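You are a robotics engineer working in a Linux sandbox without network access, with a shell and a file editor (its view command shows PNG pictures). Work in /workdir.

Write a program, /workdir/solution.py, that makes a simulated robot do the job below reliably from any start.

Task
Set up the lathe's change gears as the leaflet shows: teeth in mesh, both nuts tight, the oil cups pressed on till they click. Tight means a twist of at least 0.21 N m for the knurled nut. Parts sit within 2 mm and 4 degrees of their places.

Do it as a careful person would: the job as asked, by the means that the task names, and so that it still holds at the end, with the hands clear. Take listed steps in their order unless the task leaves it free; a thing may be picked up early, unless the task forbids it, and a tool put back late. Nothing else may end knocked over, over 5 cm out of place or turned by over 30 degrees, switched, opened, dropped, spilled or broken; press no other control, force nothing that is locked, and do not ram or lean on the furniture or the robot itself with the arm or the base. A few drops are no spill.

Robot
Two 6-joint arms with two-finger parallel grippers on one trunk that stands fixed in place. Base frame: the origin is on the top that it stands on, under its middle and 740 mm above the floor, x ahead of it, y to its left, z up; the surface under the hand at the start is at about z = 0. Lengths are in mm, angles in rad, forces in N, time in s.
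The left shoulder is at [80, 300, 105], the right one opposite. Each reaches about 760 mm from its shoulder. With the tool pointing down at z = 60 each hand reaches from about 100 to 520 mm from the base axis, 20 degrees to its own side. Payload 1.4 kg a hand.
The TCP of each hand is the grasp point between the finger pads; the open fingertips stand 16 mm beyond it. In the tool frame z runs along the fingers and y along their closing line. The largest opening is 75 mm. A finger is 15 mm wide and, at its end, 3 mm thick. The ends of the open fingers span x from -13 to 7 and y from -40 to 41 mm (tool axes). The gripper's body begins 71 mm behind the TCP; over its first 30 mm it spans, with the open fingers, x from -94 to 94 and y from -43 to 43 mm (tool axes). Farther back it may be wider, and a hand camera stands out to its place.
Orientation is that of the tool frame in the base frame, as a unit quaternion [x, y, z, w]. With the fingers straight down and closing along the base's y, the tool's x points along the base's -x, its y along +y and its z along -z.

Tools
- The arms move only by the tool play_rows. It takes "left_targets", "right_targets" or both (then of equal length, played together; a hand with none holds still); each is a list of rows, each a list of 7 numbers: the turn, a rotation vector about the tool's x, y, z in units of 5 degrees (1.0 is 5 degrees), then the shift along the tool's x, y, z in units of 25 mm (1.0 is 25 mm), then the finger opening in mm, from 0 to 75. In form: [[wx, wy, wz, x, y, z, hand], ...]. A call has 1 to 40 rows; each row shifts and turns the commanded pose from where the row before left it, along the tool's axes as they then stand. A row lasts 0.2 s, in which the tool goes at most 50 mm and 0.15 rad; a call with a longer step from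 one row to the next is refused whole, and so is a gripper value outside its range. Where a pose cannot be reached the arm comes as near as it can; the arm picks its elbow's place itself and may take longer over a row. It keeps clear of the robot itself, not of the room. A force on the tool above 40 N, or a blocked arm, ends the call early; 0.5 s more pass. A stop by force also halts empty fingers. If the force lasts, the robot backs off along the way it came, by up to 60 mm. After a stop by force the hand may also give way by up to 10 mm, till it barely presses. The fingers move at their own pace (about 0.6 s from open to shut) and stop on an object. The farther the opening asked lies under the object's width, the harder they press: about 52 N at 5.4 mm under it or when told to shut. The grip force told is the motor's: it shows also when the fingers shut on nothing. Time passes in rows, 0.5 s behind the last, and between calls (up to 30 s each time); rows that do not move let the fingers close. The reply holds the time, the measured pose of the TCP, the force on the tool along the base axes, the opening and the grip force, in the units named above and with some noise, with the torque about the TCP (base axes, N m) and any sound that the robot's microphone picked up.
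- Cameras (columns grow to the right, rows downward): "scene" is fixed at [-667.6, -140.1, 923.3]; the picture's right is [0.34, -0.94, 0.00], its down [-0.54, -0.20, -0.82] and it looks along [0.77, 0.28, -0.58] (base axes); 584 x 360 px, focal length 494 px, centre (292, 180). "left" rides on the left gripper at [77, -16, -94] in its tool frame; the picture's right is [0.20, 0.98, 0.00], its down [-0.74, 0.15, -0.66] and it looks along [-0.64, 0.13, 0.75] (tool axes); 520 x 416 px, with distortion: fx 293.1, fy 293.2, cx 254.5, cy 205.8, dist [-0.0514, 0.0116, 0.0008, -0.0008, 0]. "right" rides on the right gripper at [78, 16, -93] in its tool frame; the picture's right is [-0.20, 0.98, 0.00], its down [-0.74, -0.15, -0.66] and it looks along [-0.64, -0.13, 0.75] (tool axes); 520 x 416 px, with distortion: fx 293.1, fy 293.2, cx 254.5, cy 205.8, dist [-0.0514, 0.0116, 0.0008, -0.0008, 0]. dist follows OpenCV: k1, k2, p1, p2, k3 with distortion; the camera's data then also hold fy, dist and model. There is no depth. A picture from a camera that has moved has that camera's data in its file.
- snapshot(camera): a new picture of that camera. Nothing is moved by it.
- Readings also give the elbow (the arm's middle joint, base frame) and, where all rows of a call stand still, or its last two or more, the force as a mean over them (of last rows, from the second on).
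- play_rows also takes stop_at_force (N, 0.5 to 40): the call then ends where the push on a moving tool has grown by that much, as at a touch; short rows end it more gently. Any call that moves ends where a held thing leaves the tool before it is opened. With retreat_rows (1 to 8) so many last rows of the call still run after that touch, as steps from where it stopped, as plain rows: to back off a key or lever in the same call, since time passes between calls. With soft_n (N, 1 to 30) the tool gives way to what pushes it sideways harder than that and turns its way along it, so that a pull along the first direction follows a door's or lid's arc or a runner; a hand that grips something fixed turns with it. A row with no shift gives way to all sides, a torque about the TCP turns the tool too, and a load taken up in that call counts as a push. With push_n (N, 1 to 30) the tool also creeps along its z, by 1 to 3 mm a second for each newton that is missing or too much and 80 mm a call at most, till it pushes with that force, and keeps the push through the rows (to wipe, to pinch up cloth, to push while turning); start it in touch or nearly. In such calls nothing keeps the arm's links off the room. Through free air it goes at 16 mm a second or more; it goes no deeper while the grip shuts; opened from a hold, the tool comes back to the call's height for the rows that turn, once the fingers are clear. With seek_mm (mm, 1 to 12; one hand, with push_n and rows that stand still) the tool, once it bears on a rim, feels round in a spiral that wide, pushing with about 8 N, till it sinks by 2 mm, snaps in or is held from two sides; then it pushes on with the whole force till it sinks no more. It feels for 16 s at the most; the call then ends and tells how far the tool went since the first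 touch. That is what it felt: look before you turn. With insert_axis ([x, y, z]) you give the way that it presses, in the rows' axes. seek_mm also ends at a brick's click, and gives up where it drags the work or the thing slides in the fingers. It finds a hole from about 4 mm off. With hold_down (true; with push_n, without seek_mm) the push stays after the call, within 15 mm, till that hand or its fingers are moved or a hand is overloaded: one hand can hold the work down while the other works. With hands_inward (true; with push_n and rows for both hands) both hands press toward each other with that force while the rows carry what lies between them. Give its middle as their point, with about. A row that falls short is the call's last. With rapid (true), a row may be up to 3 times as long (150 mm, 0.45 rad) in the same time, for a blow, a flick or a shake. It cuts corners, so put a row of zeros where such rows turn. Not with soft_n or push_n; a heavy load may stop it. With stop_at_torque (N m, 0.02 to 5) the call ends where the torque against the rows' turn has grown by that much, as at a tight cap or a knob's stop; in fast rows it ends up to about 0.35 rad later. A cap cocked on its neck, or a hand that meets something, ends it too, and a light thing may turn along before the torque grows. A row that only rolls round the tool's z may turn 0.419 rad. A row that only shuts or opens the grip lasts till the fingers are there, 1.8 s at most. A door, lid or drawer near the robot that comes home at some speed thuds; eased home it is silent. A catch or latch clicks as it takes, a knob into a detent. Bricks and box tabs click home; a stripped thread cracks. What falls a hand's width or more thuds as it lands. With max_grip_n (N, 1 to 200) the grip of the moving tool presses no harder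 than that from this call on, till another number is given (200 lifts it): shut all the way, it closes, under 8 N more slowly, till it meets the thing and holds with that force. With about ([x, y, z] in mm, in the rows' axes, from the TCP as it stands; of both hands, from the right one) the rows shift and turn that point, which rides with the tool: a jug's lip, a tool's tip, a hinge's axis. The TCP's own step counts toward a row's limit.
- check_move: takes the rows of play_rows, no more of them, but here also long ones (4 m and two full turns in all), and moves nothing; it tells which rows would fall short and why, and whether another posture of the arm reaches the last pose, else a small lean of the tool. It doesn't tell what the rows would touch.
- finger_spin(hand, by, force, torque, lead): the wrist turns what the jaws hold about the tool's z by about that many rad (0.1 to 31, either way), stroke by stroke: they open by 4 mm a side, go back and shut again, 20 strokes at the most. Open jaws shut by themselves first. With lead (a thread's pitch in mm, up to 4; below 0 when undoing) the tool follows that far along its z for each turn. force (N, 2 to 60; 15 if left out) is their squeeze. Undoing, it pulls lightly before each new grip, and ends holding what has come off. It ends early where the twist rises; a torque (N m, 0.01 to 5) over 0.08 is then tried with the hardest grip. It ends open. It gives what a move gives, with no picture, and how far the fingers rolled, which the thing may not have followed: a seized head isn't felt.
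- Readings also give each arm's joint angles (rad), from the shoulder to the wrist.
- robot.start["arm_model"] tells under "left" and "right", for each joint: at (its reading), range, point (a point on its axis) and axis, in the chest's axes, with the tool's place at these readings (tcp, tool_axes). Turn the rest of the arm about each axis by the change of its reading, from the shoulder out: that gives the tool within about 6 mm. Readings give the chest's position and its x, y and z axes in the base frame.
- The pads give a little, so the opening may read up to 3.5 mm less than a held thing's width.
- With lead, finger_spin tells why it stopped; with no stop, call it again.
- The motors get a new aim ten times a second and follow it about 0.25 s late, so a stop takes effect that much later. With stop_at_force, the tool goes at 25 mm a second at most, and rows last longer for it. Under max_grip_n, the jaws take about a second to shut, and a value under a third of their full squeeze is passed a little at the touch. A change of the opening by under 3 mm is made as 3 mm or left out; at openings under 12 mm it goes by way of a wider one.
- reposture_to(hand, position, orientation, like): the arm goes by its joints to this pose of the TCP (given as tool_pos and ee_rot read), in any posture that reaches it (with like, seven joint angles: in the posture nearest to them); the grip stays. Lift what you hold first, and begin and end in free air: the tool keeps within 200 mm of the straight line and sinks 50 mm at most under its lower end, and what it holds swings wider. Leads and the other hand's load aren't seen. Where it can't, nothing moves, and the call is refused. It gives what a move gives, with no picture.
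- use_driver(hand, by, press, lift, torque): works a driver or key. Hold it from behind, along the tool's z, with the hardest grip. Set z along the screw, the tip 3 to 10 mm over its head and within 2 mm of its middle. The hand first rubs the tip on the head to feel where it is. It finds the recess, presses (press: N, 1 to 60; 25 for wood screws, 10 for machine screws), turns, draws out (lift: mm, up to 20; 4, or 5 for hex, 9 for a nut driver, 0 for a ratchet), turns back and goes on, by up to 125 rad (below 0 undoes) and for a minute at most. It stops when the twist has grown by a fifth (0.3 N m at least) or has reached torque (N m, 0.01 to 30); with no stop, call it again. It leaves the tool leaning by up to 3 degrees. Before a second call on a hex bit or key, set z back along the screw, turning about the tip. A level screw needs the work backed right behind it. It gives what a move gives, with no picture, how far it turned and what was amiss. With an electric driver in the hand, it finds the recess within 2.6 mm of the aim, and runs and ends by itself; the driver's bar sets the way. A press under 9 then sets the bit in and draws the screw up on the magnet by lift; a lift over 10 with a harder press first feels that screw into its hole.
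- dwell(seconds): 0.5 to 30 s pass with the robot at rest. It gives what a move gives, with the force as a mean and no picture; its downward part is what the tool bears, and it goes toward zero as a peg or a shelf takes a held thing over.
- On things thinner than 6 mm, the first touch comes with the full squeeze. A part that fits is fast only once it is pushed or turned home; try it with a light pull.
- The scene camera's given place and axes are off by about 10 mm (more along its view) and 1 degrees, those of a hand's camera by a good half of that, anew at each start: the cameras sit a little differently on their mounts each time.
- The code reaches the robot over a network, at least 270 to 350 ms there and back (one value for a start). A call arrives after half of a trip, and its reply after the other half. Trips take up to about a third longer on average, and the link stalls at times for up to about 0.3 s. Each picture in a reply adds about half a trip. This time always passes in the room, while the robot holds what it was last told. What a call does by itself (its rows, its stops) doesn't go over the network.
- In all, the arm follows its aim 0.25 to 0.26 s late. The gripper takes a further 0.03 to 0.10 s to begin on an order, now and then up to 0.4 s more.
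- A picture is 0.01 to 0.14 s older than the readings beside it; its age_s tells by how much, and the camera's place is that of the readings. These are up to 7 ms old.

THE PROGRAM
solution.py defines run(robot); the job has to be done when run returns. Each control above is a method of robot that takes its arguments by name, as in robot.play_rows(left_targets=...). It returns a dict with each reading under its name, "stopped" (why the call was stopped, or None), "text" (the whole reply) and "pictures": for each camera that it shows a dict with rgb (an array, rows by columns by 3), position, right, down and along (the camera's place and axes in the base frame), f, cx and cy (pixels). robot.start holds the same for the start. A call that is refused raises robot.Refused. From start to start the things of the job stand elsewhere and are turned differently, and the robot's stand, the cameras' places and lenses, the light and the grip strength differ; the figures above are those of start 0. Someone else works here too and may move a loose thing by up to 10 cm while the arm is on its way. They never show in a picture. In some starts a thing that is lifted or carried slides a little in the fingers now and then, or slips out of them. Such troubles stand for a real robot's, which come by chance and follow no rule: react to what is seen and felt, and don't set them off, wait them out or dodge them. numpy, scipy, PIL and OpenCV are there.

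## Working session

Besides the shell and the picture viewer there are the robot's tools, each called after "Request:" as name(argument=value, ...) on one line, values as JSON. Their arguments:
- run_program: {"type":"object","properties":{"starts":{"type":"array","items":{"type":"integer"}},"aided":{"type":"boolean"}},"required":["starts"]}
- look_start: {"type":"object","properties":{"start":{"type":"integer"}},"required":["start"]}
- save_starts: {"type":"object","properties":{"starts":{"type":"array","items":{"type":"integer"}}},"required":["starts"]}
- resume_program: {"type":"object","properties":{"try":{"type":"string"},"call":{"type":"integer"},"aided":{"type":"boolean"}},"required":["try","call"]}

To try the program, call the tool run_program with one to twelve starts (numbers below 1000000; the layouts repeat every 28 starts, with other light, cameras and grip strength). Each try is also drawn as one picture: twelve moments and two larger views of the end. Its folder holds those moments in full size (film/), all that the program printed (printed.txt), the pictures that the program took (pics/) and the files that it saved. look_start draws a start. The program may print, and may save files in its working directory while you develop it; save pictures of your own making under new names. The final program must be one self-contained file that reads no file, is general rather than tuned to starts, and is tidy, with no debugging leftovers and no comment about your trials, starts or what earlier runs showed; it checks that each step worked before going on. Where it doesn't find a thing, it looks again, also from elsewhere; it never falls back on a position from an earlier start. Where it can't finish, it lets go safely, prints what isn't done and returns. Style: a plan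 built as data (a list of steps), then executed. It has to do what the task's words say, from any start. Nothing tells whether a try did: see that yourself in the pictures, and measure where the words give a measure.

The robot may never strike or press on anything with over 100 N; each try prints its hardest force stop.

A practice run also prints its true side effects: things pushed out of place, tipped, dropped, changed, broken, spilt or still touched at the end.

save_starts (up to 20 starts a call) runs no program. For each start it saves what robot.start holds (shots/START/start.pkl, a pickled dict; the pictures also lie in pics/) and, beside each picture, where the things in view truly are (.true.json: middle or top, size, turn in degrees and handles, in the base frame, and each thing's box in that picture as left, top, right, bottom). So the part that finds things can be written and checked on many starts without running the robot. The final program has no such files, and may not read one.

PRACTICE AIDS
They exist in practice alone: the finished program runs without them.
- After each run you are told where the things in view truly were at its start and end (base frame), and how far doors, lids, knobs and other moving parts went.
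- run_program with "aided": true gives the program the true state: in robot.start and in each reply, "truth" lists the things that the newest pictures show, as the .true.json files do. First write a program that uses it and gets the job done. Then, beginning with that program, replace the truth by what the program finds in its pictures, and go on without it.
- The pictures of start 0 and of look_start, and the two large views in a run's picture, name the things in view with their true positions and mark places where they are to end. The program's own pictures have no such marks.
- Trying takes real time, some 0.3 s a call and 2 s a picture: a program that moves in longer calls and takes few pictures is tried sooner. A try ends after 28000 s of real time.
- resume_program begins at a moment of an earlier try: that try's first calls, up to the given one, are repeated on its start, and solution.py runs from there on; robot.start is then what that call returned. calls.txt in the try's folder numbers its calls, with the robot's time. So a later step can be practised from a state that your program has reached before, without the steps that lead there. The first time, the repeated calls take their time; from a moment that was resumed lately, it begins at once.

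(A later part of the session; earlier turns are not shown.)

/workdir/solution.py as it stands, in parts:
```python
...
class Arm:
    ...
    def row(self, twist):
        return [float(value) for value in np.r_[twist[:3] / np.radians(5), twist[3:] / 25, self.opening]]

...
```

View /workdir/view/r.png

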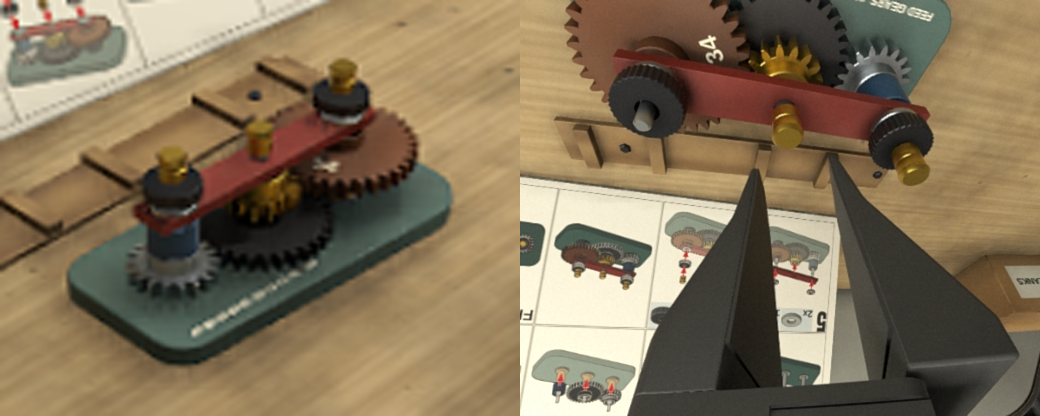

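Request:
run_program(starts=[400,406,407,410,402,408,409,405,401,413,419,398])

```text
start 400: the program ran to its end; ended at 1210 s after 562 calls; force stops 0; side effects: none; picture: runs/058_start400/film.png
truly, at the start (base frame, mm): gear plate middle [382.0, 164.0, 53.0], turned -134.0 degrees; flanged bushing middle [506.0, 252.0, 26.0], turned -23.0 degrees; flanged bushing middle [468.0, 408.0, 26.0], turned -30.0 degrees; flanged bushing middle [607.0, 451.0, 26.0], turned 45.0 degrees; small steel gear middle [595.0, 242.0, 12.0], turned -143.0 degrees; large iron gear middle [252.0, 285.0, 14.0], turned 15.0 degrees; small brass gear middle [529.0, 316.0, 12.0], turned -155.0 degrees; large fiber gear middle [350.0, 419.0, 12.0], turned -52.0 degrees; spacer middle [287.0, -136.0, 12.0], turned 63.0 degrees; spacer middle [279.0, 50.0, 12.0], turned 41.0 degrees; tie bar middle [478.0, 116.0, 19.0], turned -130.0 degrees; thick washer middle [391.0, 26.0, 17.0], turned -135.0 degrees; thick washer middle [347.0, -14.0, 17.0], turned -129.0 degrees; knurled nut middle [126.0, 34.0, 7.0], turned -140.0 degrees; knurled nut middle [184.0, 74.0, 7.0], turned -37.0 degrees; oil cup middle [172.0, 140.0, 9.0], turned -28.0 degrees
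truly, at the end (base frame, mm): gear plate middle [382.0, 164.0, 53.0], turned -134.0 degrees; small steel gear middle [431.0, 215.0, 33.0], turned -94.0 degrees; large iron gear middle [387.0, 169.0, 35.0], turned -56.0 degrees; small brass gear middle [387.0, 170.0, 57.0], turned 119.0 degrees; large fiber gear middle [344.0, 124.0, 57.0], turned -103.0 degrees; spacer middle [431.0, 215.0, 57.0], turned -176.0 degrees; tie bar middle [387.0, 170.0, 74.0], turned -134.0 degrees; thick washer middle [343.0, 125.0, 80.0], turned -76.0 degrees; thick washer middle [430.0, 215.0, 80.0], turned -62.0 degrees; knurled nut middle [344.0, 124.0, 89.0], turned -132.0 degrees; knurled nut middle [431.0, 215.0, 89.0], turned -48.0 degrees; oil cup middle [344.0, 124.0, 106.0], turned -21.0 degrees; oil cup middle [387.0, 170.0, 92.0], turned 10.0 degrees; oil cup middle [431.0, 215.0, 106.0], turned -43.0 degrees; gear grease tin middle [269.0, -410.0, 43.0], turned -135.0 degrees
Trouble with the brass gear: the fingers missed the brass gear.
All done.

start 406: the program ran to its end; ended at 1159 s after 543 calls; force stops 0; side effects: none; picture: runs/058_start406/film.png
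truly, at the start (base frame, mm): gear plate middle [381.0, 196.0, 53.0], turned -151.0 degrees; flanged bushing middle [474.0, 508.0, 26.0], turned 88.0 degrees; flanged bushing middle [266.0, 292.0, 26.0], turned -117.0 degrees; flanged bushing middle [393.0, 392.0, 26.0], turned 71.0 degrees; small steel gear middle [518.0, 308.0, 12.0], turned 79.0 degrees; large iron gear middle [231.0, 86.0, 14.0], turned -43.0 degrees; small brass gear middle [497.0, 421.0, 12.0], turned 27.0 degrees; large fiber gear middle [679.0, 353.0, 12.0], turned 37.0 degrees; spacer middle [279.0, -14.0, 12.0], turned 113.0 degrees; spacer middle [185.0, -19.0, 12.0], turned -67.0 degrees; tie bar middle [482.0, 103.0, 19.0], turned -134.0 degrees; thick washer middle [399.0, 23.0, 17.0], turned -138.0 degrees; thick washer middle [351.0, -14.0, 17.0], turned -135.0 degrees; knurled nut middle [288.0, -142.0, 7.0], turned 26.0 degrees; knurled nut middle [197.0, 199.0, 7.0], turned 73.0 degrees; oil cup middle [614.0, 430.0, 9.0], turned -68.0 degrees
truly, at the end (base frame, mm): gear plate middle [381.0, 196.0, 53.0], turned -152.0 degrees; small steel gear middle [443.0, 230.0, 33.0], turned 72.0 degrees; large iron gear middle [388.0, 200.0, 35.0], turned -7.0 degrees; small brass gear middle [388.0, 200.0, 57.0], turned -2.0 degrees; large fiber gear middle [332.0, 170.0, 57.0], turned 10.0 degrees; spacer middle [443.0, 230.0, 57.0], turned 158.0 degrees; tie bar middle [387.0, 200.0, 74.0], turned -152.0 degrees; thick washer middle [443.0, 230.0, 80.0], turned -109.0 degrees; thick washer middle [332.0, 170.0, 80.0], turned -80.0 degrees; knurled nut middle [332.0, 170.0, 89.0], turned -16.0 degrees; knurled nut middle [443.0, 230.0, 89.0], turned 96.0 degrees; oil cup middle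 [332.0, 170.0, 106.0], turned -106.0 degrees; oil cup middle [387.0, 200.0, 92.0], turned 90.0 degrees; oil cup middle [443.0, 230.0, 106.0], turned 28.0 degrees; gear grease tin middle [269.0, -410.0, 43.0], turned -135.0 degrees
All done.

start 407: the program ran to its end; ended at 1389 s after 704 calls; force stops 0; side effects: none; picture: runs/058_start407/film.png
truly, at the start (base frame, mm): gear plate middle [374.0, 172.0, 53.0], turned -140.0 degrees; flanged bushing middle [231.0, 273.0, 26.0], turned -110.0 degrees; flanged bushing middle [416.0, 349.0, 26.0], turned 152.0 degrees; flanged bushing middle [594.0, 391.0, 26.0], turned -56.0 degrees; small steel gear middle [319.0, 271.0, 12.0], turned 51.0 degrees; large iron gear middle [257.0, 22.0, 14.0], turned -132.0 degrees; small brass gear middle [271.0, 329.0, 12.0], turned 46.0 degrees; large fiber gear middle [639.0, 286.0, 12.0], turned 139.0 degrees; spacer middle [111.0, 56.0, 12.0], turned -125.0 degrees; spacer middle [251.0, -153.0, 12.0], turned -76.0 degrees; tie bar middle [479.0, 115.0, 19.0], turned -135.0 degrees; thick washer middle [391.0, 26.0, 17.0], turned -135.0 degrees; thick washer middle [351.0, -13.0, 17.0], turned -136.0 degrees; knurled nut middle [153.0, 281.0, 7.0], turned 10.0 degrees; knurled nut middle [169.0, 100.0, 7.0], turned 24.0 degrees; oil cup middle [519.0, 65.0, 9.0], turned 115.0 degrees
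truly, at the end (base frame, mm): gear plate middle [374.0, 172.0, 53.0], turned -140.0 degrees; small steel gear middle [429.0, 217.0, 33.0], turned 46.0 degrees; large iron gear middle [381.0, 176.0, 35.0], turned -99.0 degrees; small brass gear middle [381.0, 176.0, 57.0], turned -95.0 degrees; large fiber gear middle [331.0, 137.0, 57.0], turned 112.0 degrees; spacer middle [429.0, 217.0, 57.0], turned -14.0 degrees; tie bar middle [380.0, 176.0, 74.0], turned -140.0 degrees; thick washer middle [429.0, 217.0, 80.0], turned -92.0 degrees; thick washer middle [331.0, 136.0, 80.0], turned -70.0 degrees; knurled nut middle [332.0, 136.0, 89.0], turned 88.0 degrees; knurled nut middle [429.0, 217.0, 89.0], turned 121.0 degrees; oil cup middle [332.0, 136.0, 106.0], turned 113.0 degrees; oil cup middle [380.0, 176.0, 92.0], turned -162.0 degrees; oil cup middle [429.0, 217.0, 106.0], turned 138.0 degrees; gear grease tin middle [269.0, -410.0, 43.0], turned -135.0 degrees; leaflet middle [554.0, -92.0, 133.0], turned -133.0 degrees
Trouble with the bushing: the bushing could not be lined up with the stud.
Trouble with the bushing: the bushing slid in the fingers.
Trouble with the knurled nut: the knurled nut slid in the fingers.
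Trouble with the knurled nut: the knurled nut slid in the fingers.
All done.

start 410: the program ran to its end; ended at 1412 s after 657 calls; force stops 0; side effects: none; picture: runs/058_start410/film.png
truly, at the start (base frame, mm): gear plate middle [379.0, 203.0, 53.0], turned -137.0 degrees; flanged bushing middle [481.0, 423.0, 26.0], turned -120.0 degrees; flanged bushing middle [398.0, 497.0, 26.0], turned 4.0 degrees; flanged bushing middle [429.0, 378.0, 26.0], turned -91.0 degrees; small steel gear middle [355.0, 330.0, 12.0], turned 49.0 degrees; large iron gear middle [248.0, 21.0, 14.0], turned -172.0 degrees; small brass gear middle [677.0, 390.0, 12.0], turned -3.0 degrees; large fiber gear middle [609.0, 250.0, 12.0], turned -145.0 degrees; spacer middle [198.0, -56.0, 12.0], turned 143.0 degrees; spacer middle [216.0, 175.0, 12.0], turned -5.0 degrees; tie bar middle [476.0, 115.0, 19.0], turned -138.0 degrees; thick washer middle [391.0, 26.0, 17.0], turned -135.0 degrees; thick washer middle [352.0, -10.0, 17.0], turned -131.0 degrees; knurled nut middle [133.0, -78.0, 7.0], turned -147.0 degrees; knurled nut middle [151.0, 276.0, 7.0], turned 109.0 degrees; oil cup middle [380.0, 419.0, 9.0], turned -146.0 degrees
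truly, at the end (base frame, mm): gear plate middle [380.0, 203.0, 53.0], turned -136.0 degrees; small steel gear middle [431.0, 252.0, 33.0], turned 37.0 degrees; large iron gear middle [386.0, 209.0, 35.0], turned -134.0 degrees; small brass gear middle [386.0, 209.0, 57.0], turned -134.0 degrees; large fiber gear middle [339.0, 166.0, 57.0], turned -171.0 degrees; spacer middle [431.0, 252.0, 57.0], turned -36.0 degrees; tie bar middle [385.0, 209.0, 74.0], turned -136.0 degrees; thick washer middle [340.0, 165.0, 80.0], turned -83.0 degrees; thick washer middle [431.0, 253.0, 80.0], turned -75.0 degrees; knurled nut middle [431.0, 252.0, 89.0], turned -34.0 degrees; knurled nut middle [339.0, 165.0, 89.0], turned -82.0 degrees; oil cup middle [339.0, 165.0, 106.0], turned -31.0 degrees; oil cup middle [385.0, 209.0, 92.0], turned 144.0 degrees; oil cup middle [431.0, 252.0, 106.0], turned -174.0 degrees; gear grease tin middle [269.0, -410.0, 43.0], turned -135.0 degrees; leaflet middle [553.0, -47.0, 133.0], turned -134.0 degrees
Trouble with the spacer: stopped in row 8 (left hand): the held thing left the tool; the commanded pose is now the measured one.
Trouble with the knurled nut: the knurled nut slid in the fingers.
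All done.

start 402: the program ran to its end; ended at 1321 s after 610 calls; force stops 0; side effects: none; picture: runs/058_start402/film.png
truly, at the start (base frame, mm): gear plate middle [347.0, 134.0, 53.0], turned -133.0 degrees; flanged bushing middle [475.0, 508.0, 26.0], turned 169.0 degrees; flanged bushing middle [655.0, 272.0, 26.0], turned -1.0 degrees; flanged bushing middle [274.0, 344.0, 26.0], turned 85.0 degrees; small steel gear middle [551.0, 467.0, 12.0], turned -34.0 degrees; large iron gear middle [188.0, 218.0, 14.0], turned -28.0 degrees; small brass gear middle [377.0, 468.0, 12.0], turned 69.0 degrees; large fiber gear middle [481.0, 327.0, 12.0], turned 78.0 degrees; spacer middle [254.0, -201.0, 12.0], turned -47.0 degrees; spacer middle [244.0, -28.0, 12.0], turned 142.0 degrees; tie bar middle [441.0, 82.0, 19.0], turned -137.0 degrees; thick washer middle [367.0, 3.0, 13.0], turned -133.0 degrees; thick washer middle [315.0, -49.0, 17.0], turned -135.0 degrees; knurled nut middle [42.0, -77.0, 7.0], turned 131.0 degrees; knurled nut middle [188.0, -54.0, 7.0], turned 47.0 degrees; oil cup middle [190.0, 84.0, 9.0], turned -161.0 degrees
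truly, at the end (base frame, mm): gear plate middle [347.0, 135.0, 53.0], turned -133.0 degrees; small steel gear middle [396.0, 186.0, 33.0], turned -40.0 degrees; large iron gear middle [352.0, 140.0, 35.0], turned -75.0 degrees; small brass gear middle [352.0, 141.0, 57.0], turned -80.0 degrees; large fiber gear middle [309.0, 94.0, 57.0], turned 34.0 degrees; spacer middle [396.0, 185.0, 57.0], turned 62.0 degrees; tie bar middle [352.0, 140.0, 74.0], turned -134.0 degrees; thick washer middle [308.0, 94.0, 80.0], turned -169.0 degrees; thick washer middle [396.0, 186.0, 80.0], turned -68.0 degrees; knurled nut middle [309.0, 94.0, 89.0], turned 107.0 degrees; knurled nut middle [395.0, 186.0, 89.0], turned 20.0 degrees; oil cup middle [395.0, 186.0, 106.0], turned -104.0 degrees; oil cup middle [309.0, 94.0, 106.0], turned 49.0 degrees; oil cup middle [352.0, 140.0, 92.0], turned -161.0 degrees; gear grease tin middle [233.0, -445.0, 43.0], turned -135.0 degrees; leaflet middle [550.0, -90.0, 133.0], turned -132.0 degrees
Trouble with the washer: the fingers did not get down round the washer.
Trouble with the washer: the fingers missed the washer.
All done.

start 408: the program ran to its end; ended at 1214 s after 572 calls; force stops 0; side effects: none; picture: runs/058_start408/film.png
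truly, at the start (base frame, mm): gear plate middle [255.0, 38.0, 53.0], turned -131.0 degrees; flanged bushing middle [362.0, 223.0, 26.0], turned -173.0 degrees; flanged bushing middle [549.0, 238.0, 26.0], turned 81.0 degrees; small steel gear middle [287.0, 278.0, 12.0], turned 116.0 degrees; large iron gear middle [-40.0, -158.0, 14.0], turned 27.0 degrees; small brass gear middle [509.0, 287.0, 12.0], turned 116.0 degrees; large fiber gear middle [459.0, 143.0, 12.0], turned 138.0 degrees; spacer middle [13.0, -85.0, 12.0], turned -155.0 degrees; spacer middle [89.0, -123.0, 12.0], turned 101.0 degrees; tie bar middle [331.0, -24.0, 19.0], turned -138.0 degrees; thick washer middle [252.0, -122.0, 17.0], turned -135.0 degrees; thick washer middle [205.0, -150.0, 17.0], turned -135.0 degrees; knurled nut middle [121.0, 153.0, 7.0], turned -132.0 degrees; oil cup middle [201.0, 141.0, 9.0], turned -104.0 degrees; oil cup middle [47.0, 88.0, 9.0], turned 114.0 degrees; oil cup middle [96.0, 87.0, 9.0], turned 47.0 degrees
truly, at the end (base frame, mm): gear plate middle [255.0, 38.0, 53.0], turned -131.0 degrees; small steel gear middle [302.0, 92.0, 33.0], turned 131.0 degrees; large iron gear middle [260.0, 44.0, 35.0], turned 24.0 degrees; small brass gear middle [260.0, 44.0, 57.0], turned 19.0 degrees; large fiber gear middle [220.0, -4.0, 57.0], turned 97.0 degrees; spacer middle [302.0, 92.0, 57.0], turned -173.0 degrees; tie bar middle [260.0, 44.0, 74.0], turned -131.0 degrees; thick washer middle [220.0, -4.0, 80.0], turned 157.0 degrees; thick washer middle [301.0, 92.0, 80.0], turned -71.0 degrees; knurled nut middle [219.0, -4.0, 89.0], turned 72.0 degrees; knurled nut middle [301.0, 92.0, 89.0], turned -114.0 degrees; oil cup middle [219.0, -4.0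, 106.0], turned -117.0 degrees; oil cup middle [301.0, 92.0, 106.0], turned -161.0 degrees; oil cup middle [260.0, 44.0, 92.0], turned 58.0 degrees; leaflet middle [490.0, -137.0, 133.0], turned -129.0 degrees
All done.

start 409: the program ran to its end; ended at 1204 s after 552 calls; force stops 0; side effects: none; picture: runs/058_start409/film.png
truly, at the start (base frame, mm): gear plate middle [239.0, 104.0, 53.0], turned -135.0 degrees; flanged bushing middle [298.0, 281.0, 26.0], turned 160.0 degrees; flanged bushing middle [195.0, 243.0, 26.0], turned 42.0 degrees; flanged bushing middle [567.0, 181.0, 26.0], turned -99.0 degrees; small steel gear middle [311.0, 409.0, 12.0], turned -85.0 degrees; large iron gear middle [-89.0, -109.0, 14.0], turned -91.0 degrees; small brass gear middle [507.0, 348.0, 12.0], turned -141.0 degrees; large fiber gear middle [418.0, 227.0, 12.0], turned -19.0 degrees; spacer middle [112.0, -104.0, 12.0], turned 78.0 degrees; spacer middle [56.0, 60.0, 12.0], turned -29.0 degrees; tie bar middle [337.0, 39.0, 19.0], turned -130.0 degrees; thick washer middle [250.0, -45.0, 17.0], turned -135.0 degrees; thick washer middle [210.0, -91.0, 17.0], turned -137.0 degrees; knurled nut middle [139.0, -7.0, 7.0], turned 159.0 degrees; knurled nut middle [96.0, 102.0, 7.0], turned 168.0 degrees; oil cup middle [17.0, 171.0, 9.0], turned 105.0 degrees
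truly, at the end (base frame, mm): gear plate middle [239.0, 104.0, 53.0], turned -135.0 degrees; small steel gear middle [289.0, 154.0, 33.0], turned -122.0 degrees; large iron gear middle [244.0, 110.0, 35.0], turned -54.0 degrees; small brass gear middle [244.0, 109.0, 57.0], turned 122.0 degrees; large fiber gear middle [199.0, 65.0, 57.0], turned -66.0 degrees; spacer middle [289.0, 154.0, 57.0], turned 102.0 degrees; tie bar middle [244.0, 109.0, 74.0], turned -135.0 degrees; thick washer middle [199.0, 65.0, 80.0], turned 157.0 degrees; thick washer middle [289.0, 154.0, 80.0], turned -68.0 degrees; knurled nut middle [199.0, 65.0, 89.0], turned -155.0 degrees; knurled nut middle [289.0, 154.0, 89.0], turned -132.0 degrees; oil cup middle [199.0, 65.0, 106.0], turned 123.0 degrees; oil cup middle [244.0, 109.0, 92.0], turned 40.0 degrees; oil cup middle [289.0, 154.0, 106.0], turned 13.0 degrees; gear grease tin middle [127.0, -481.0, 43.0], turned -135.0 degrees; leaflet middle [474.0, -106.0, 133.0], turned -139.0 degrees
All done.

start 405: the program ran to its end; ended at 1285 s after 590 calls; force stops 0; side effects: none; picture: runs/058_start405/film.png
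truly, at the start (base frame, mm): gear plate middle [336.0, -126.0, 53.0], turned -47.0 degrees; flanged bushing middle [26.0, 101.0, 26.0], turned -80.0 degrees; flanged bushing middle [214.0, -197.0, 26.0], turned 121.0 degrees; flanged bushing middle [154.0, 183.0, 26.0], turned -26.0 degrees; small steel gear middle [186.0, -128.0, 12.0], turned -131.0 degrees; large iron gear middle [567.0, -246.0, 14.0], turned 31.0 degrees; small brass gear middle [101.0, -87.0, 12.0], turned 61.0 degrees; large fiber gear middle [191.0, 18.0, 12.0], turned -63.0 degrees; spacer middle [447.0, -234.0, 12.0], turned -126.0 degrees; spacer middle [485.0, -416.0, 12.0], turned -11.0 degrees; tie bar middle [380.0, -16.0, 19.0], turned -45.0 degrees; thick washer middle [469.0, -104.0, 17.0], turned -45.0 degrees; thick washer middle [506.0, -152.0, 17.0], turned -48.0 degrees; knurled nut middle [288.0, -353.0, 7.0], turned 1.0 degrees; knurled nut middle [236.0, -299.0, 7.0], turned 18.0 degrees; oil cup middle [97.0, 75.0, 9.0], turned -180.0 degrees
truly, at the end (base frame, mm): gear plate middle [337.0, -126.0, 53.0], turned -47.0 degrees; flanged bushing middle [375.0, -166.0, 44.0], turned 156.0 degrees; small steel gear middle [288.0, -74.0, 33.0], turned -166.0 degrees; large iron gear middle [332.0, -120.0, 35.0], turned 78.0 degrees; small brass gear middle [332.0, -120.0, 57.0], turned 84.0 degrees; large fiber gear middle [375.0, -166.0, 57.0], turned -108.0 degrees; spacer middle [375.0, -166.0, 33.0], turned -113.0 degrees; spacer middle [288.0, -74.0, 57.0], turned 19.0 degrees; tie bar middle [332.0, -120.0, 74.0], turned -47.0 degrees; thick washer middle [375.0, -166.0, 80.0], turned -117.0 degrees; knurled nut middle [375.0, -166.0, 89.0], turned 50.0 degrees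; knurled nut middle [288.0, -75.0, 89.0], turned 58.0 degrees; oil cup middle [375.0, -166.0, 106.0], turned 102.0 degrees; oil cup middle [332.0, -120.0, 92.0], turned 105.0 degrees; oil cup middle [288.0, -75.0, 106.0], turned -159.0 degrees; gear blanks carton middle [198.0, 481.0, 50.0], turned -40.0 degrees
Trouble with the steel gear: the steel gear sticks 30 mm above its seat.
All done.

start 401: the program ran to its end; ended at 1264 s after 585 calls; force stops 0; side effects: none; picture: runs/058_start401/film.png
truly, at the start (base frame, mm): gear plate middle [402.0, -187.0, 53.0], turned -44.0 degrees; flanged bushing middle [165.0, -75.0, 26.0], turned -136.0 degrees; flanged bushing middle [168.0, 2.0, 26.0], turned 84.0 degrees; flanged bushing middle [88.0, 38.0, 26.0], turned -131.0 degrees; small steel gear middle [362.0, -333.0, 12.0], turned -122.0 degrees; large iron gear middle [558.0, -309.0, 14.0], turned -42.0 degrees; small brass gear middle [236.0, -31.0, 12.0], turned 17.0 degrees; large fiber gear middle [323.0, 59.0, 12.0], turned -51.0 degrees; spacer middle [588.0, -403.0, 12.0], turned 130.0 degrees; spacer middle [441.0, -406.0, 12.0], turned -107.0 degrees; tie bar middle [451.0, -97.0, 19.0], turned -43.0 degrees; thick washer middle [541.0, -175.0, 17.0], turned -45.0 degrees; thick washer middle [580.0, -215.0, 17.0], turned -45.0 degrees; knurled nut middle [522.0, -424.0, 7.0], turned 151.0 degrees; knurled nut middle [600.0, -548.0, 7.0], turned 58.0 degrees; oil cup middle [320.0, -396.0, 9.0], turned -37.0 degrees
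truly, at the end (base frame, mm): gear plate middle [402.0, -186.0, 53.0], turned -44.0 degrees; small steel gear middle [351.0, -138.0, 33.0], turned -90.0 degrees; large iron gear middle [397.0, -181.0, 35.0], turned -18.0 degrees; small brass gear middle [396.0, -181.0, 57.0], turned -23.0 degrees; large fiber gear middle [442.0, -225.0, 57.0], turned -97.0 degrees; spacer middle [442.0, -224.0, 33.0], turned 146.0 degrees; spacer middle [351.0, -137.0, 57.0], turned -62.0 degrees; tie bar middle [397.0, -181.0, 74.0], turned -43.0 degrees; thick washer middle [351.0, -138.0, 80.0], turned -118.0 degrees; thick washer middle [442.0, -225.0, 80.0], turned -96.0 degrees; knurled nut middle [351.0, -138.0, 89.0], turned -133.0 degrees; knurled nut middle [442.0, -225.0, 89.0], turned 112.0 degrees; oil cup middle [442.0, -225.0, 106.0], turned -5.0 degrees; oil cup middle [396.0, -181.0, 92.0], turned 80.0 degrees; oil cup middle [351.0, -138.0, 106.0], turned -79.0 degrees; gear blanks carton middle [269.0, 410.0, 50.0], turned -40.0 degrees
Trouble with the oil cup: the oil cup slid in the fingers.
All done.

start 413: the program ran to its end; ended at 1399 s after 677 calls; force stops 0; side effects: none; picture: runs/058_start413/film.png
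truly, at the start (base frame, mm): gear plate middle [374.0, 163.0, 53.0], turned -140.0 degrees; flanged bushing middle [298.0, 419.0, 26.0], turned 47.0 degrees; flanged bushing middle [554.0, 220.0, 26.0], turned 143.0 degrees; flanged bushing middle [593.0, 247.0, 26.0], turned 126.0 degrees; small steel gear middle [591.0, 427.0, 12.0], turned 119.0 degrees; large iron gear middle [205.0, -113.0, 14.0], turned -23.0 degrees; small brass gear middle [438.0, 525.0, 12.0], turned -153.0 degrees; large fiber gear middle [725.0, 309.0, 12.0], turned -47.0 degrees; spacer middle [324.0, 274.0, 12.0], turned -104.0 degrees; spacer middle [317.0, -58.0, 12.0], turned -65.0 degrees; tie bar middle [479.0, 115.0, 19.0], turned -135.0 degrees; thick washer middle [351.0, -14.0, 17.0], turned -135.0 degrees; knurled nut middle [225.0, 16.0, 7.0], turned 46.0 degrees; knurled nut middle [210.0, 179.0, 7.0], turned 80.0 degrees; oil cup middle [109.0, 187.0, 9.0], turned 8.0 degrees; oil cup middle [479.0, 413.0, 9.0], turned 15.0 degrees
truly, at the end (base frame, mm): gear plate middle [375.0, 163.0, 53.0], turned -140.0 degrees; small steel gear middle [430.0, 208.0, 33.0], turned 81.0 degrees; large iron gear middle [381.0, 168.0, 35.0], turned 40.0 degrees; small brass gear middle [381.0, 168.0, 57.0], turned -138.0 degrees; large fiber gear middle [332.0, 128.0, 57.0], turned -58.0 degrees; spacer middle [430.0, 209.0, 57.0], turned -125.0 degrees; tie bar middle [380.0, 168.0, 74.0], turned -141.0 degrees; thick washer middle [332.0, 128.0, 80.0], turned -70.0 degrees; knurled nut middle [332.0, 128.0, 89.0], turned 97.0 degrees; knurled nut middle [429.0, 208.0, 89.0], turned 101.0 degrees; oil cup middle [332.0, 128.0, 106.0], turned -8.0 degrees; oil cup middle [381.0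, 168.0, 92.0], turned -22.0 degrees; oil cup middle [429.0, 208.0, 106.0], turned 114.0 degrees; gear grease tin middle [269.0, -410.0, 43.0], turned -135.0 degrees
Trouble with the steel gear: stopped in row 1 (left hand): the held thing left the tool; the commanded pose is now the measured one.
Trouble with the knurled nut: stopped in row 5 (left hand): the held thing left the tool; the commanded pose is now the measured one.
All done.

start 419: the program ran to its end; ended at 1173 s after 532 calls; force stops 0; side effects: none; picture: runs/058_start419/film.png
truly, at the start (base frame, mm): gear plate middle [379.0, 174.0, 53.0], turned -137.0 degrees; flanged bushing middle [345.0, 465.0, 26.0], turned 66.0 degrees; flanged bushing middle [441.0, 497.0, 26.0], turned -171.0 degrees; flanged bushing middle [673.0, 390.0, 26.0], turned -43.0 degrees; small steel gear middle [257.0, 279.0, 12.0], turned 150.0 degrees; large iron gear middle [244.0, -30.0, 14.0], turned 28.0 degrees; small brass gear middle [233.0, 365.0, 12.0], turned -91.0 degrees; large fiber gear middle [560.0, 266.0, 12.0], turned 82.0 degrees; spacer middle [144.0, 39.0, 12.0], turned -119.0 degrees; spacer middle [193.0, 104.0, 12.0], turned 91.0 degrees; tie bar middle [478.0, 109.0, 19.0], turned -132.0 degrees; knurled nut middle [313.0, 346.0, 7.0], turned 67.0 degrees; knurled nut middle [171.0, 173.0, 7.0], turned 45.0 degrees; oil cup middle [360.0, 312.0, 9.0], turned 85.0 degrees; oil cup middle [609.0, 438.0, 9.0], turned 106.0 degrees; oil cup middle [322.0, 246.0, 9.0], turned -156.0 degrees
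truly, at the end (base frame, mm): gear plate middle [379.0, 174.0, 53.0], turned -137.0 degrees; small steel gear middle [430.0, 222.0, 33.0], turned 91.0 degrees; large iron gear middle [384.0, 179.0, 35.0], turned 96.0 degrees; small brass gear middle [384.0, 179.0, 57.0], turned -79.0 degrees; large fiber gear middle [338.0, 136.0, 57.0], turned 78.0 degrees; spacer middle [430.0, 222.0, 57.0], turned 102.0 degrees; tie bar middle [384.0, 179.0, 74.0], turned -136.0 degrees; thick washer middle [338.0, 136.0, 80.0], turned -87.0 degrees; thick washer middle [430.0, 222.0, 80.0], turned -66.0 degrees; knurled nut middle [430.0, 222.0, 89.0], turned 73.0 degrees; knurled nut middle [338.0, 136.0, 89.0], turned 82.0 degrees; oil cup middle [430.0, 222.0, 106.0], turned 70.0 degrees; oil cup middle [338.0, 136.0, 106.0], turned 61.0 degrees; oil cup middle [384.0, 179.0, 92.0], turned 178.0 degrees; gear grease tin middle [269.0, -410.0, 43.0], turned -135.0 degrees
All done.

start 398: the program ran to its end; ended at 1453 s after 701 calls; force stops 0; side effects: none; picture: runs/058_start398/film.png
truly, at the start (base frame, mm): gear plate middle [382.0, 163.0, 53.0], turned -135.0 degrees; flanged bushing middle [378.0, 461.0, 26.0], turned 114.0 degrees; flanged bushing middle [575.0, 222.0, 26.0], turned 57.0 degrees; flanged bushing middle [306.0, 329.0, 26.0], turned 168.0 degrees; small steel gear middle [495.0, 313.0, 12.0], turned -120.0 degrees; large iron gear middle [124.0, 168.0, 14.0], turned -109.0 degrees; small brass gear middle [528.0, 487.0, 12.0], turned -83.0 degrees; large fiber gear middle [710.0, 297.0, 12.0], turned 104.0 degrees; spacer middle [377.0, -210.0, 12.0], turned -51.0 degrees; spacer middle [281.0, 197.0, 12.0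], turned 25.0 degrees; tie bar middle [477.0, 115.0, 19.0], turned -135.0 degrees; knurled nut middle [179.0, -39.0, 7.0], turned -151.0 degrees; knurled nut middle [240.0, 37.0, 7.0], turned 49.0 degrees; oil cup middle [429.0, 373.0, 9.0], turned -162.0 degrees; oil cup middle [450.0, 416.0, 9.0], turned -123.0 degrees; gear grease tin middle [269.0, -410.0, 43.0], turned -135.0 degrees
truly, at the end (base frame, mm): gear plate middle [383.0, 163.0, 53.0], turned -135.0 degrees; small steel gear middle [432.0, 214.0, 33.0], turned -171.0 degrees; large iron gear middle [388.0, 168.0, 35.0], turned -79.0 degrees; small brass gear middle [388.0, 169.0, 57.0], turned -74.0 degrees; large fiber gear middle [343.0, 124.0, 57.0], turned 68.0 degrees; spacer middle [432.0, 214.0, 57.0], turned 25.0 degrees; tie bar middle [388.0, 169.0, 74.0], turned -135.0 degrees; thick washer middle [344.0, 124.0, 80.0], turned -75.0 degrees; thick washer middle [432.0, 214.0, 80.0], turned -70.0 degrees; knurled nut middle [344.0, 124.0, 89.0], turned -86.0 degrees; knurled nut middle [432.0, 214.0, 89.0], turned 138.0 degrees; oil cup middle [344.0, 124.0, 106.0], turned 120.0 degrees; oil cup middle [432.0, 214.0, 106.0], turned -157.0 degrees; oil cup middle [388.0, 169.0, 92.0], turned -35.0 degrees; gear grease tin middle [269.0, -410.0, 43.0], turned -135.0 degrees; leaflet middle [567.0, -32.0, 133.0], turned -135.0 degrees
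Trouble with the bushing: stopped in row 3 (left hand): the held thing left the tool; the commanded pose is now the measured one.
Trouble with the brass gear: the fingers missed the brass gear.
Trouble with the fiber gear: stopped in row 27 (left hand): the held thing left the tool; the commanded pose is now the measured one.
All done.
```

```bash
cd /workdir
cmp solution.py runs/058_start398/solution.py && cmp solution.py runs/057_start360/solution.py && echo "same file as in both batches"
cat runs/057_start*/printed.txt runs/058_start*/printed.txt | sed -E 's/Trouble with the [a-z ]+: //; s/stopped in row.*held thing left.*/DROP/; s/the [a-z ]+ slid in the fingers.*/SLID/; s/the fingers (missed|did not get down).*/MISS/; s/the [a-z ]+ sticks.*/STUCK/' | sort | uniq -c
python - <<'E'
import glob,cv2,numpy as np
def pics(d): return sorted(glob.glob(d+'/pics/*.png'),key=lambda s:int(s.split('/')[-1].split('_')[0]))
ims=[]
for d in sorted(glob.glob('runs/058_start*')):
    im=cv2.imread(pics(d)[-1])[10:330,60:460].copy();cv2.putText(im,d[-3:],(5,20),0,.7,(0,255,255),2);ims.append(im)
cv2.imwrite('view/end058.png',np.vstack([np.hstack(ims[i:i+4]) for i in (0,4,8)]))
rows=[]
for s in (405,413):
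    P=pics(f'runs/058_start{s}');row=[]
    for p in (P[-10],P[-7],P[-4]):
        im=cv2.imread(p);cv2.putText(im,f"{s} {p.split('/')[-1]}",(5,400),0,.6,(0,255,255),2);row.append(im)
    rows.append(np.hstack(row))
cv2.imwrite('view/washers058.png',np.vstack(rows))
E
```

```text
same file as in both batches
     24 All done.
     12 DROP
      4 MISS
      9 SLID
      2 STUCK
      1 the bushing could not be lined up with the stud.
```

View /workdir/view/end058.png

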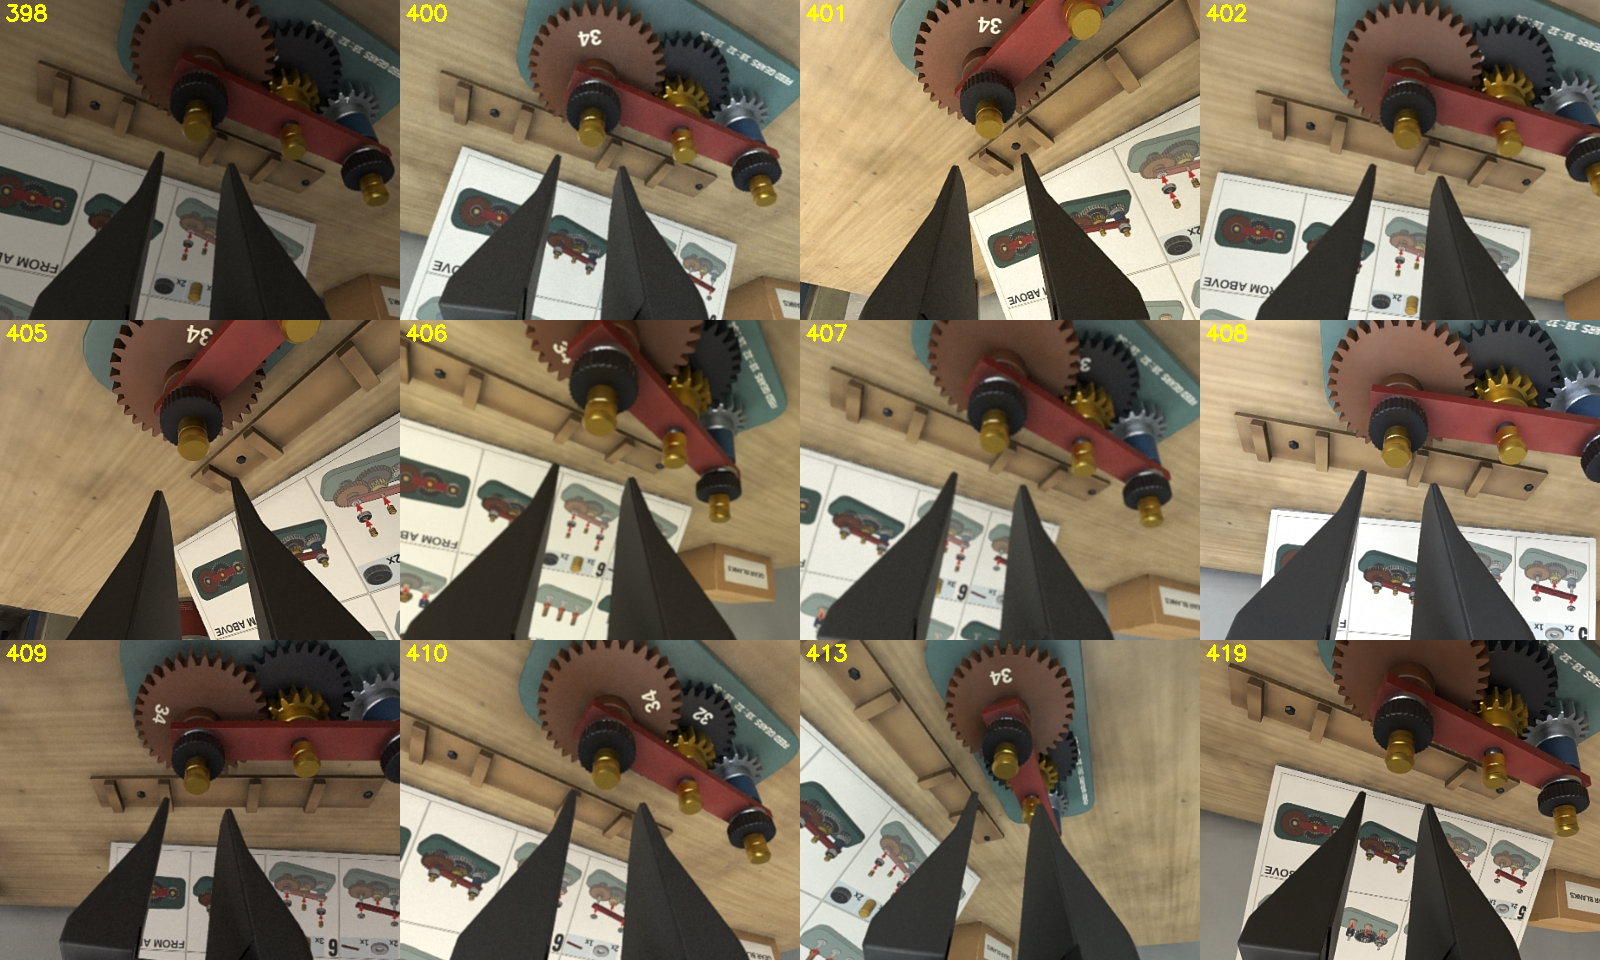

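View /workdir/view/washers058.png

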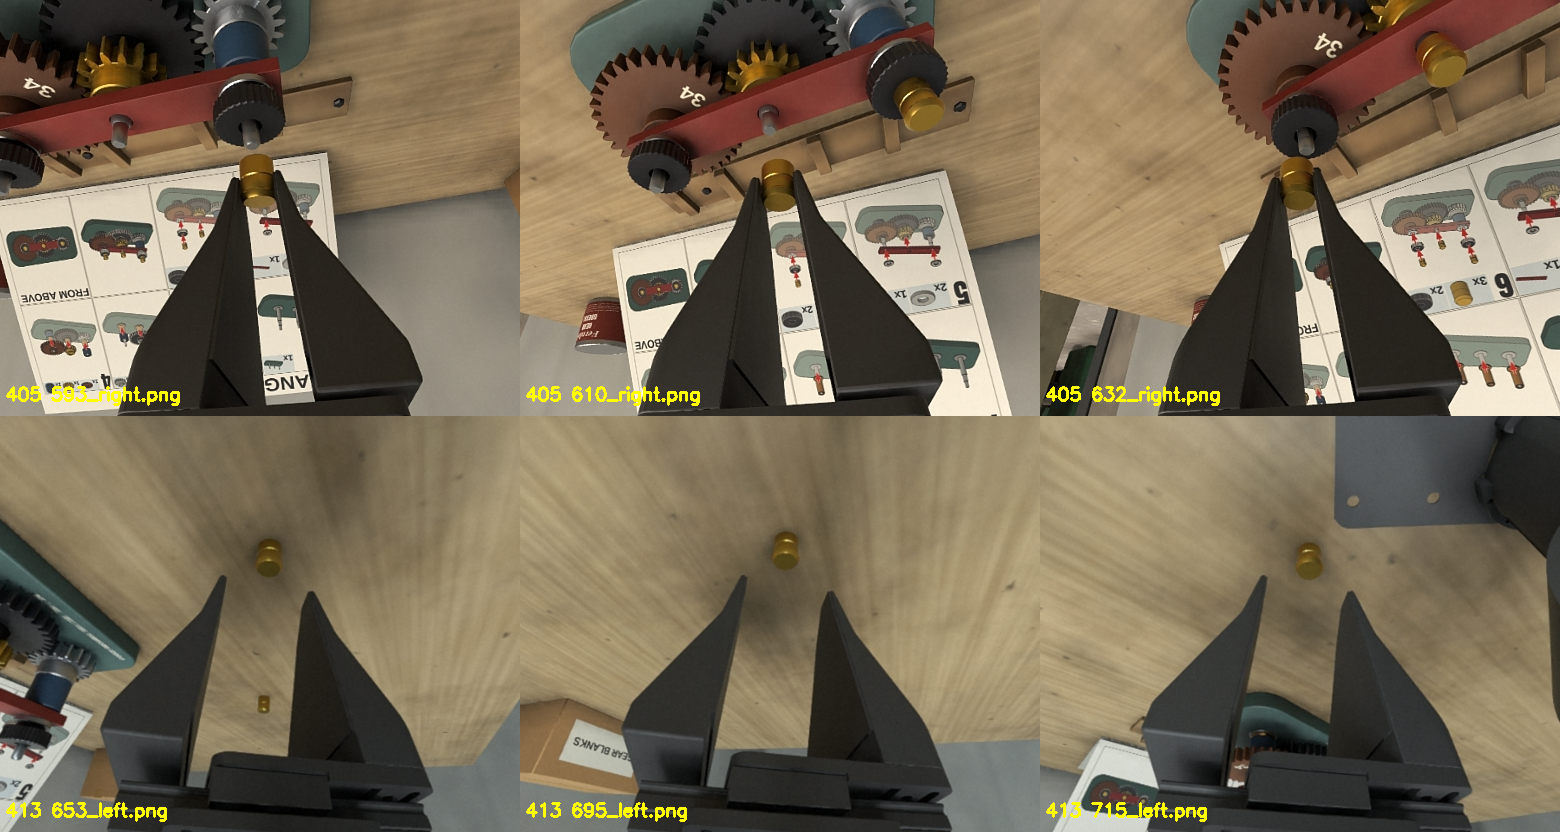

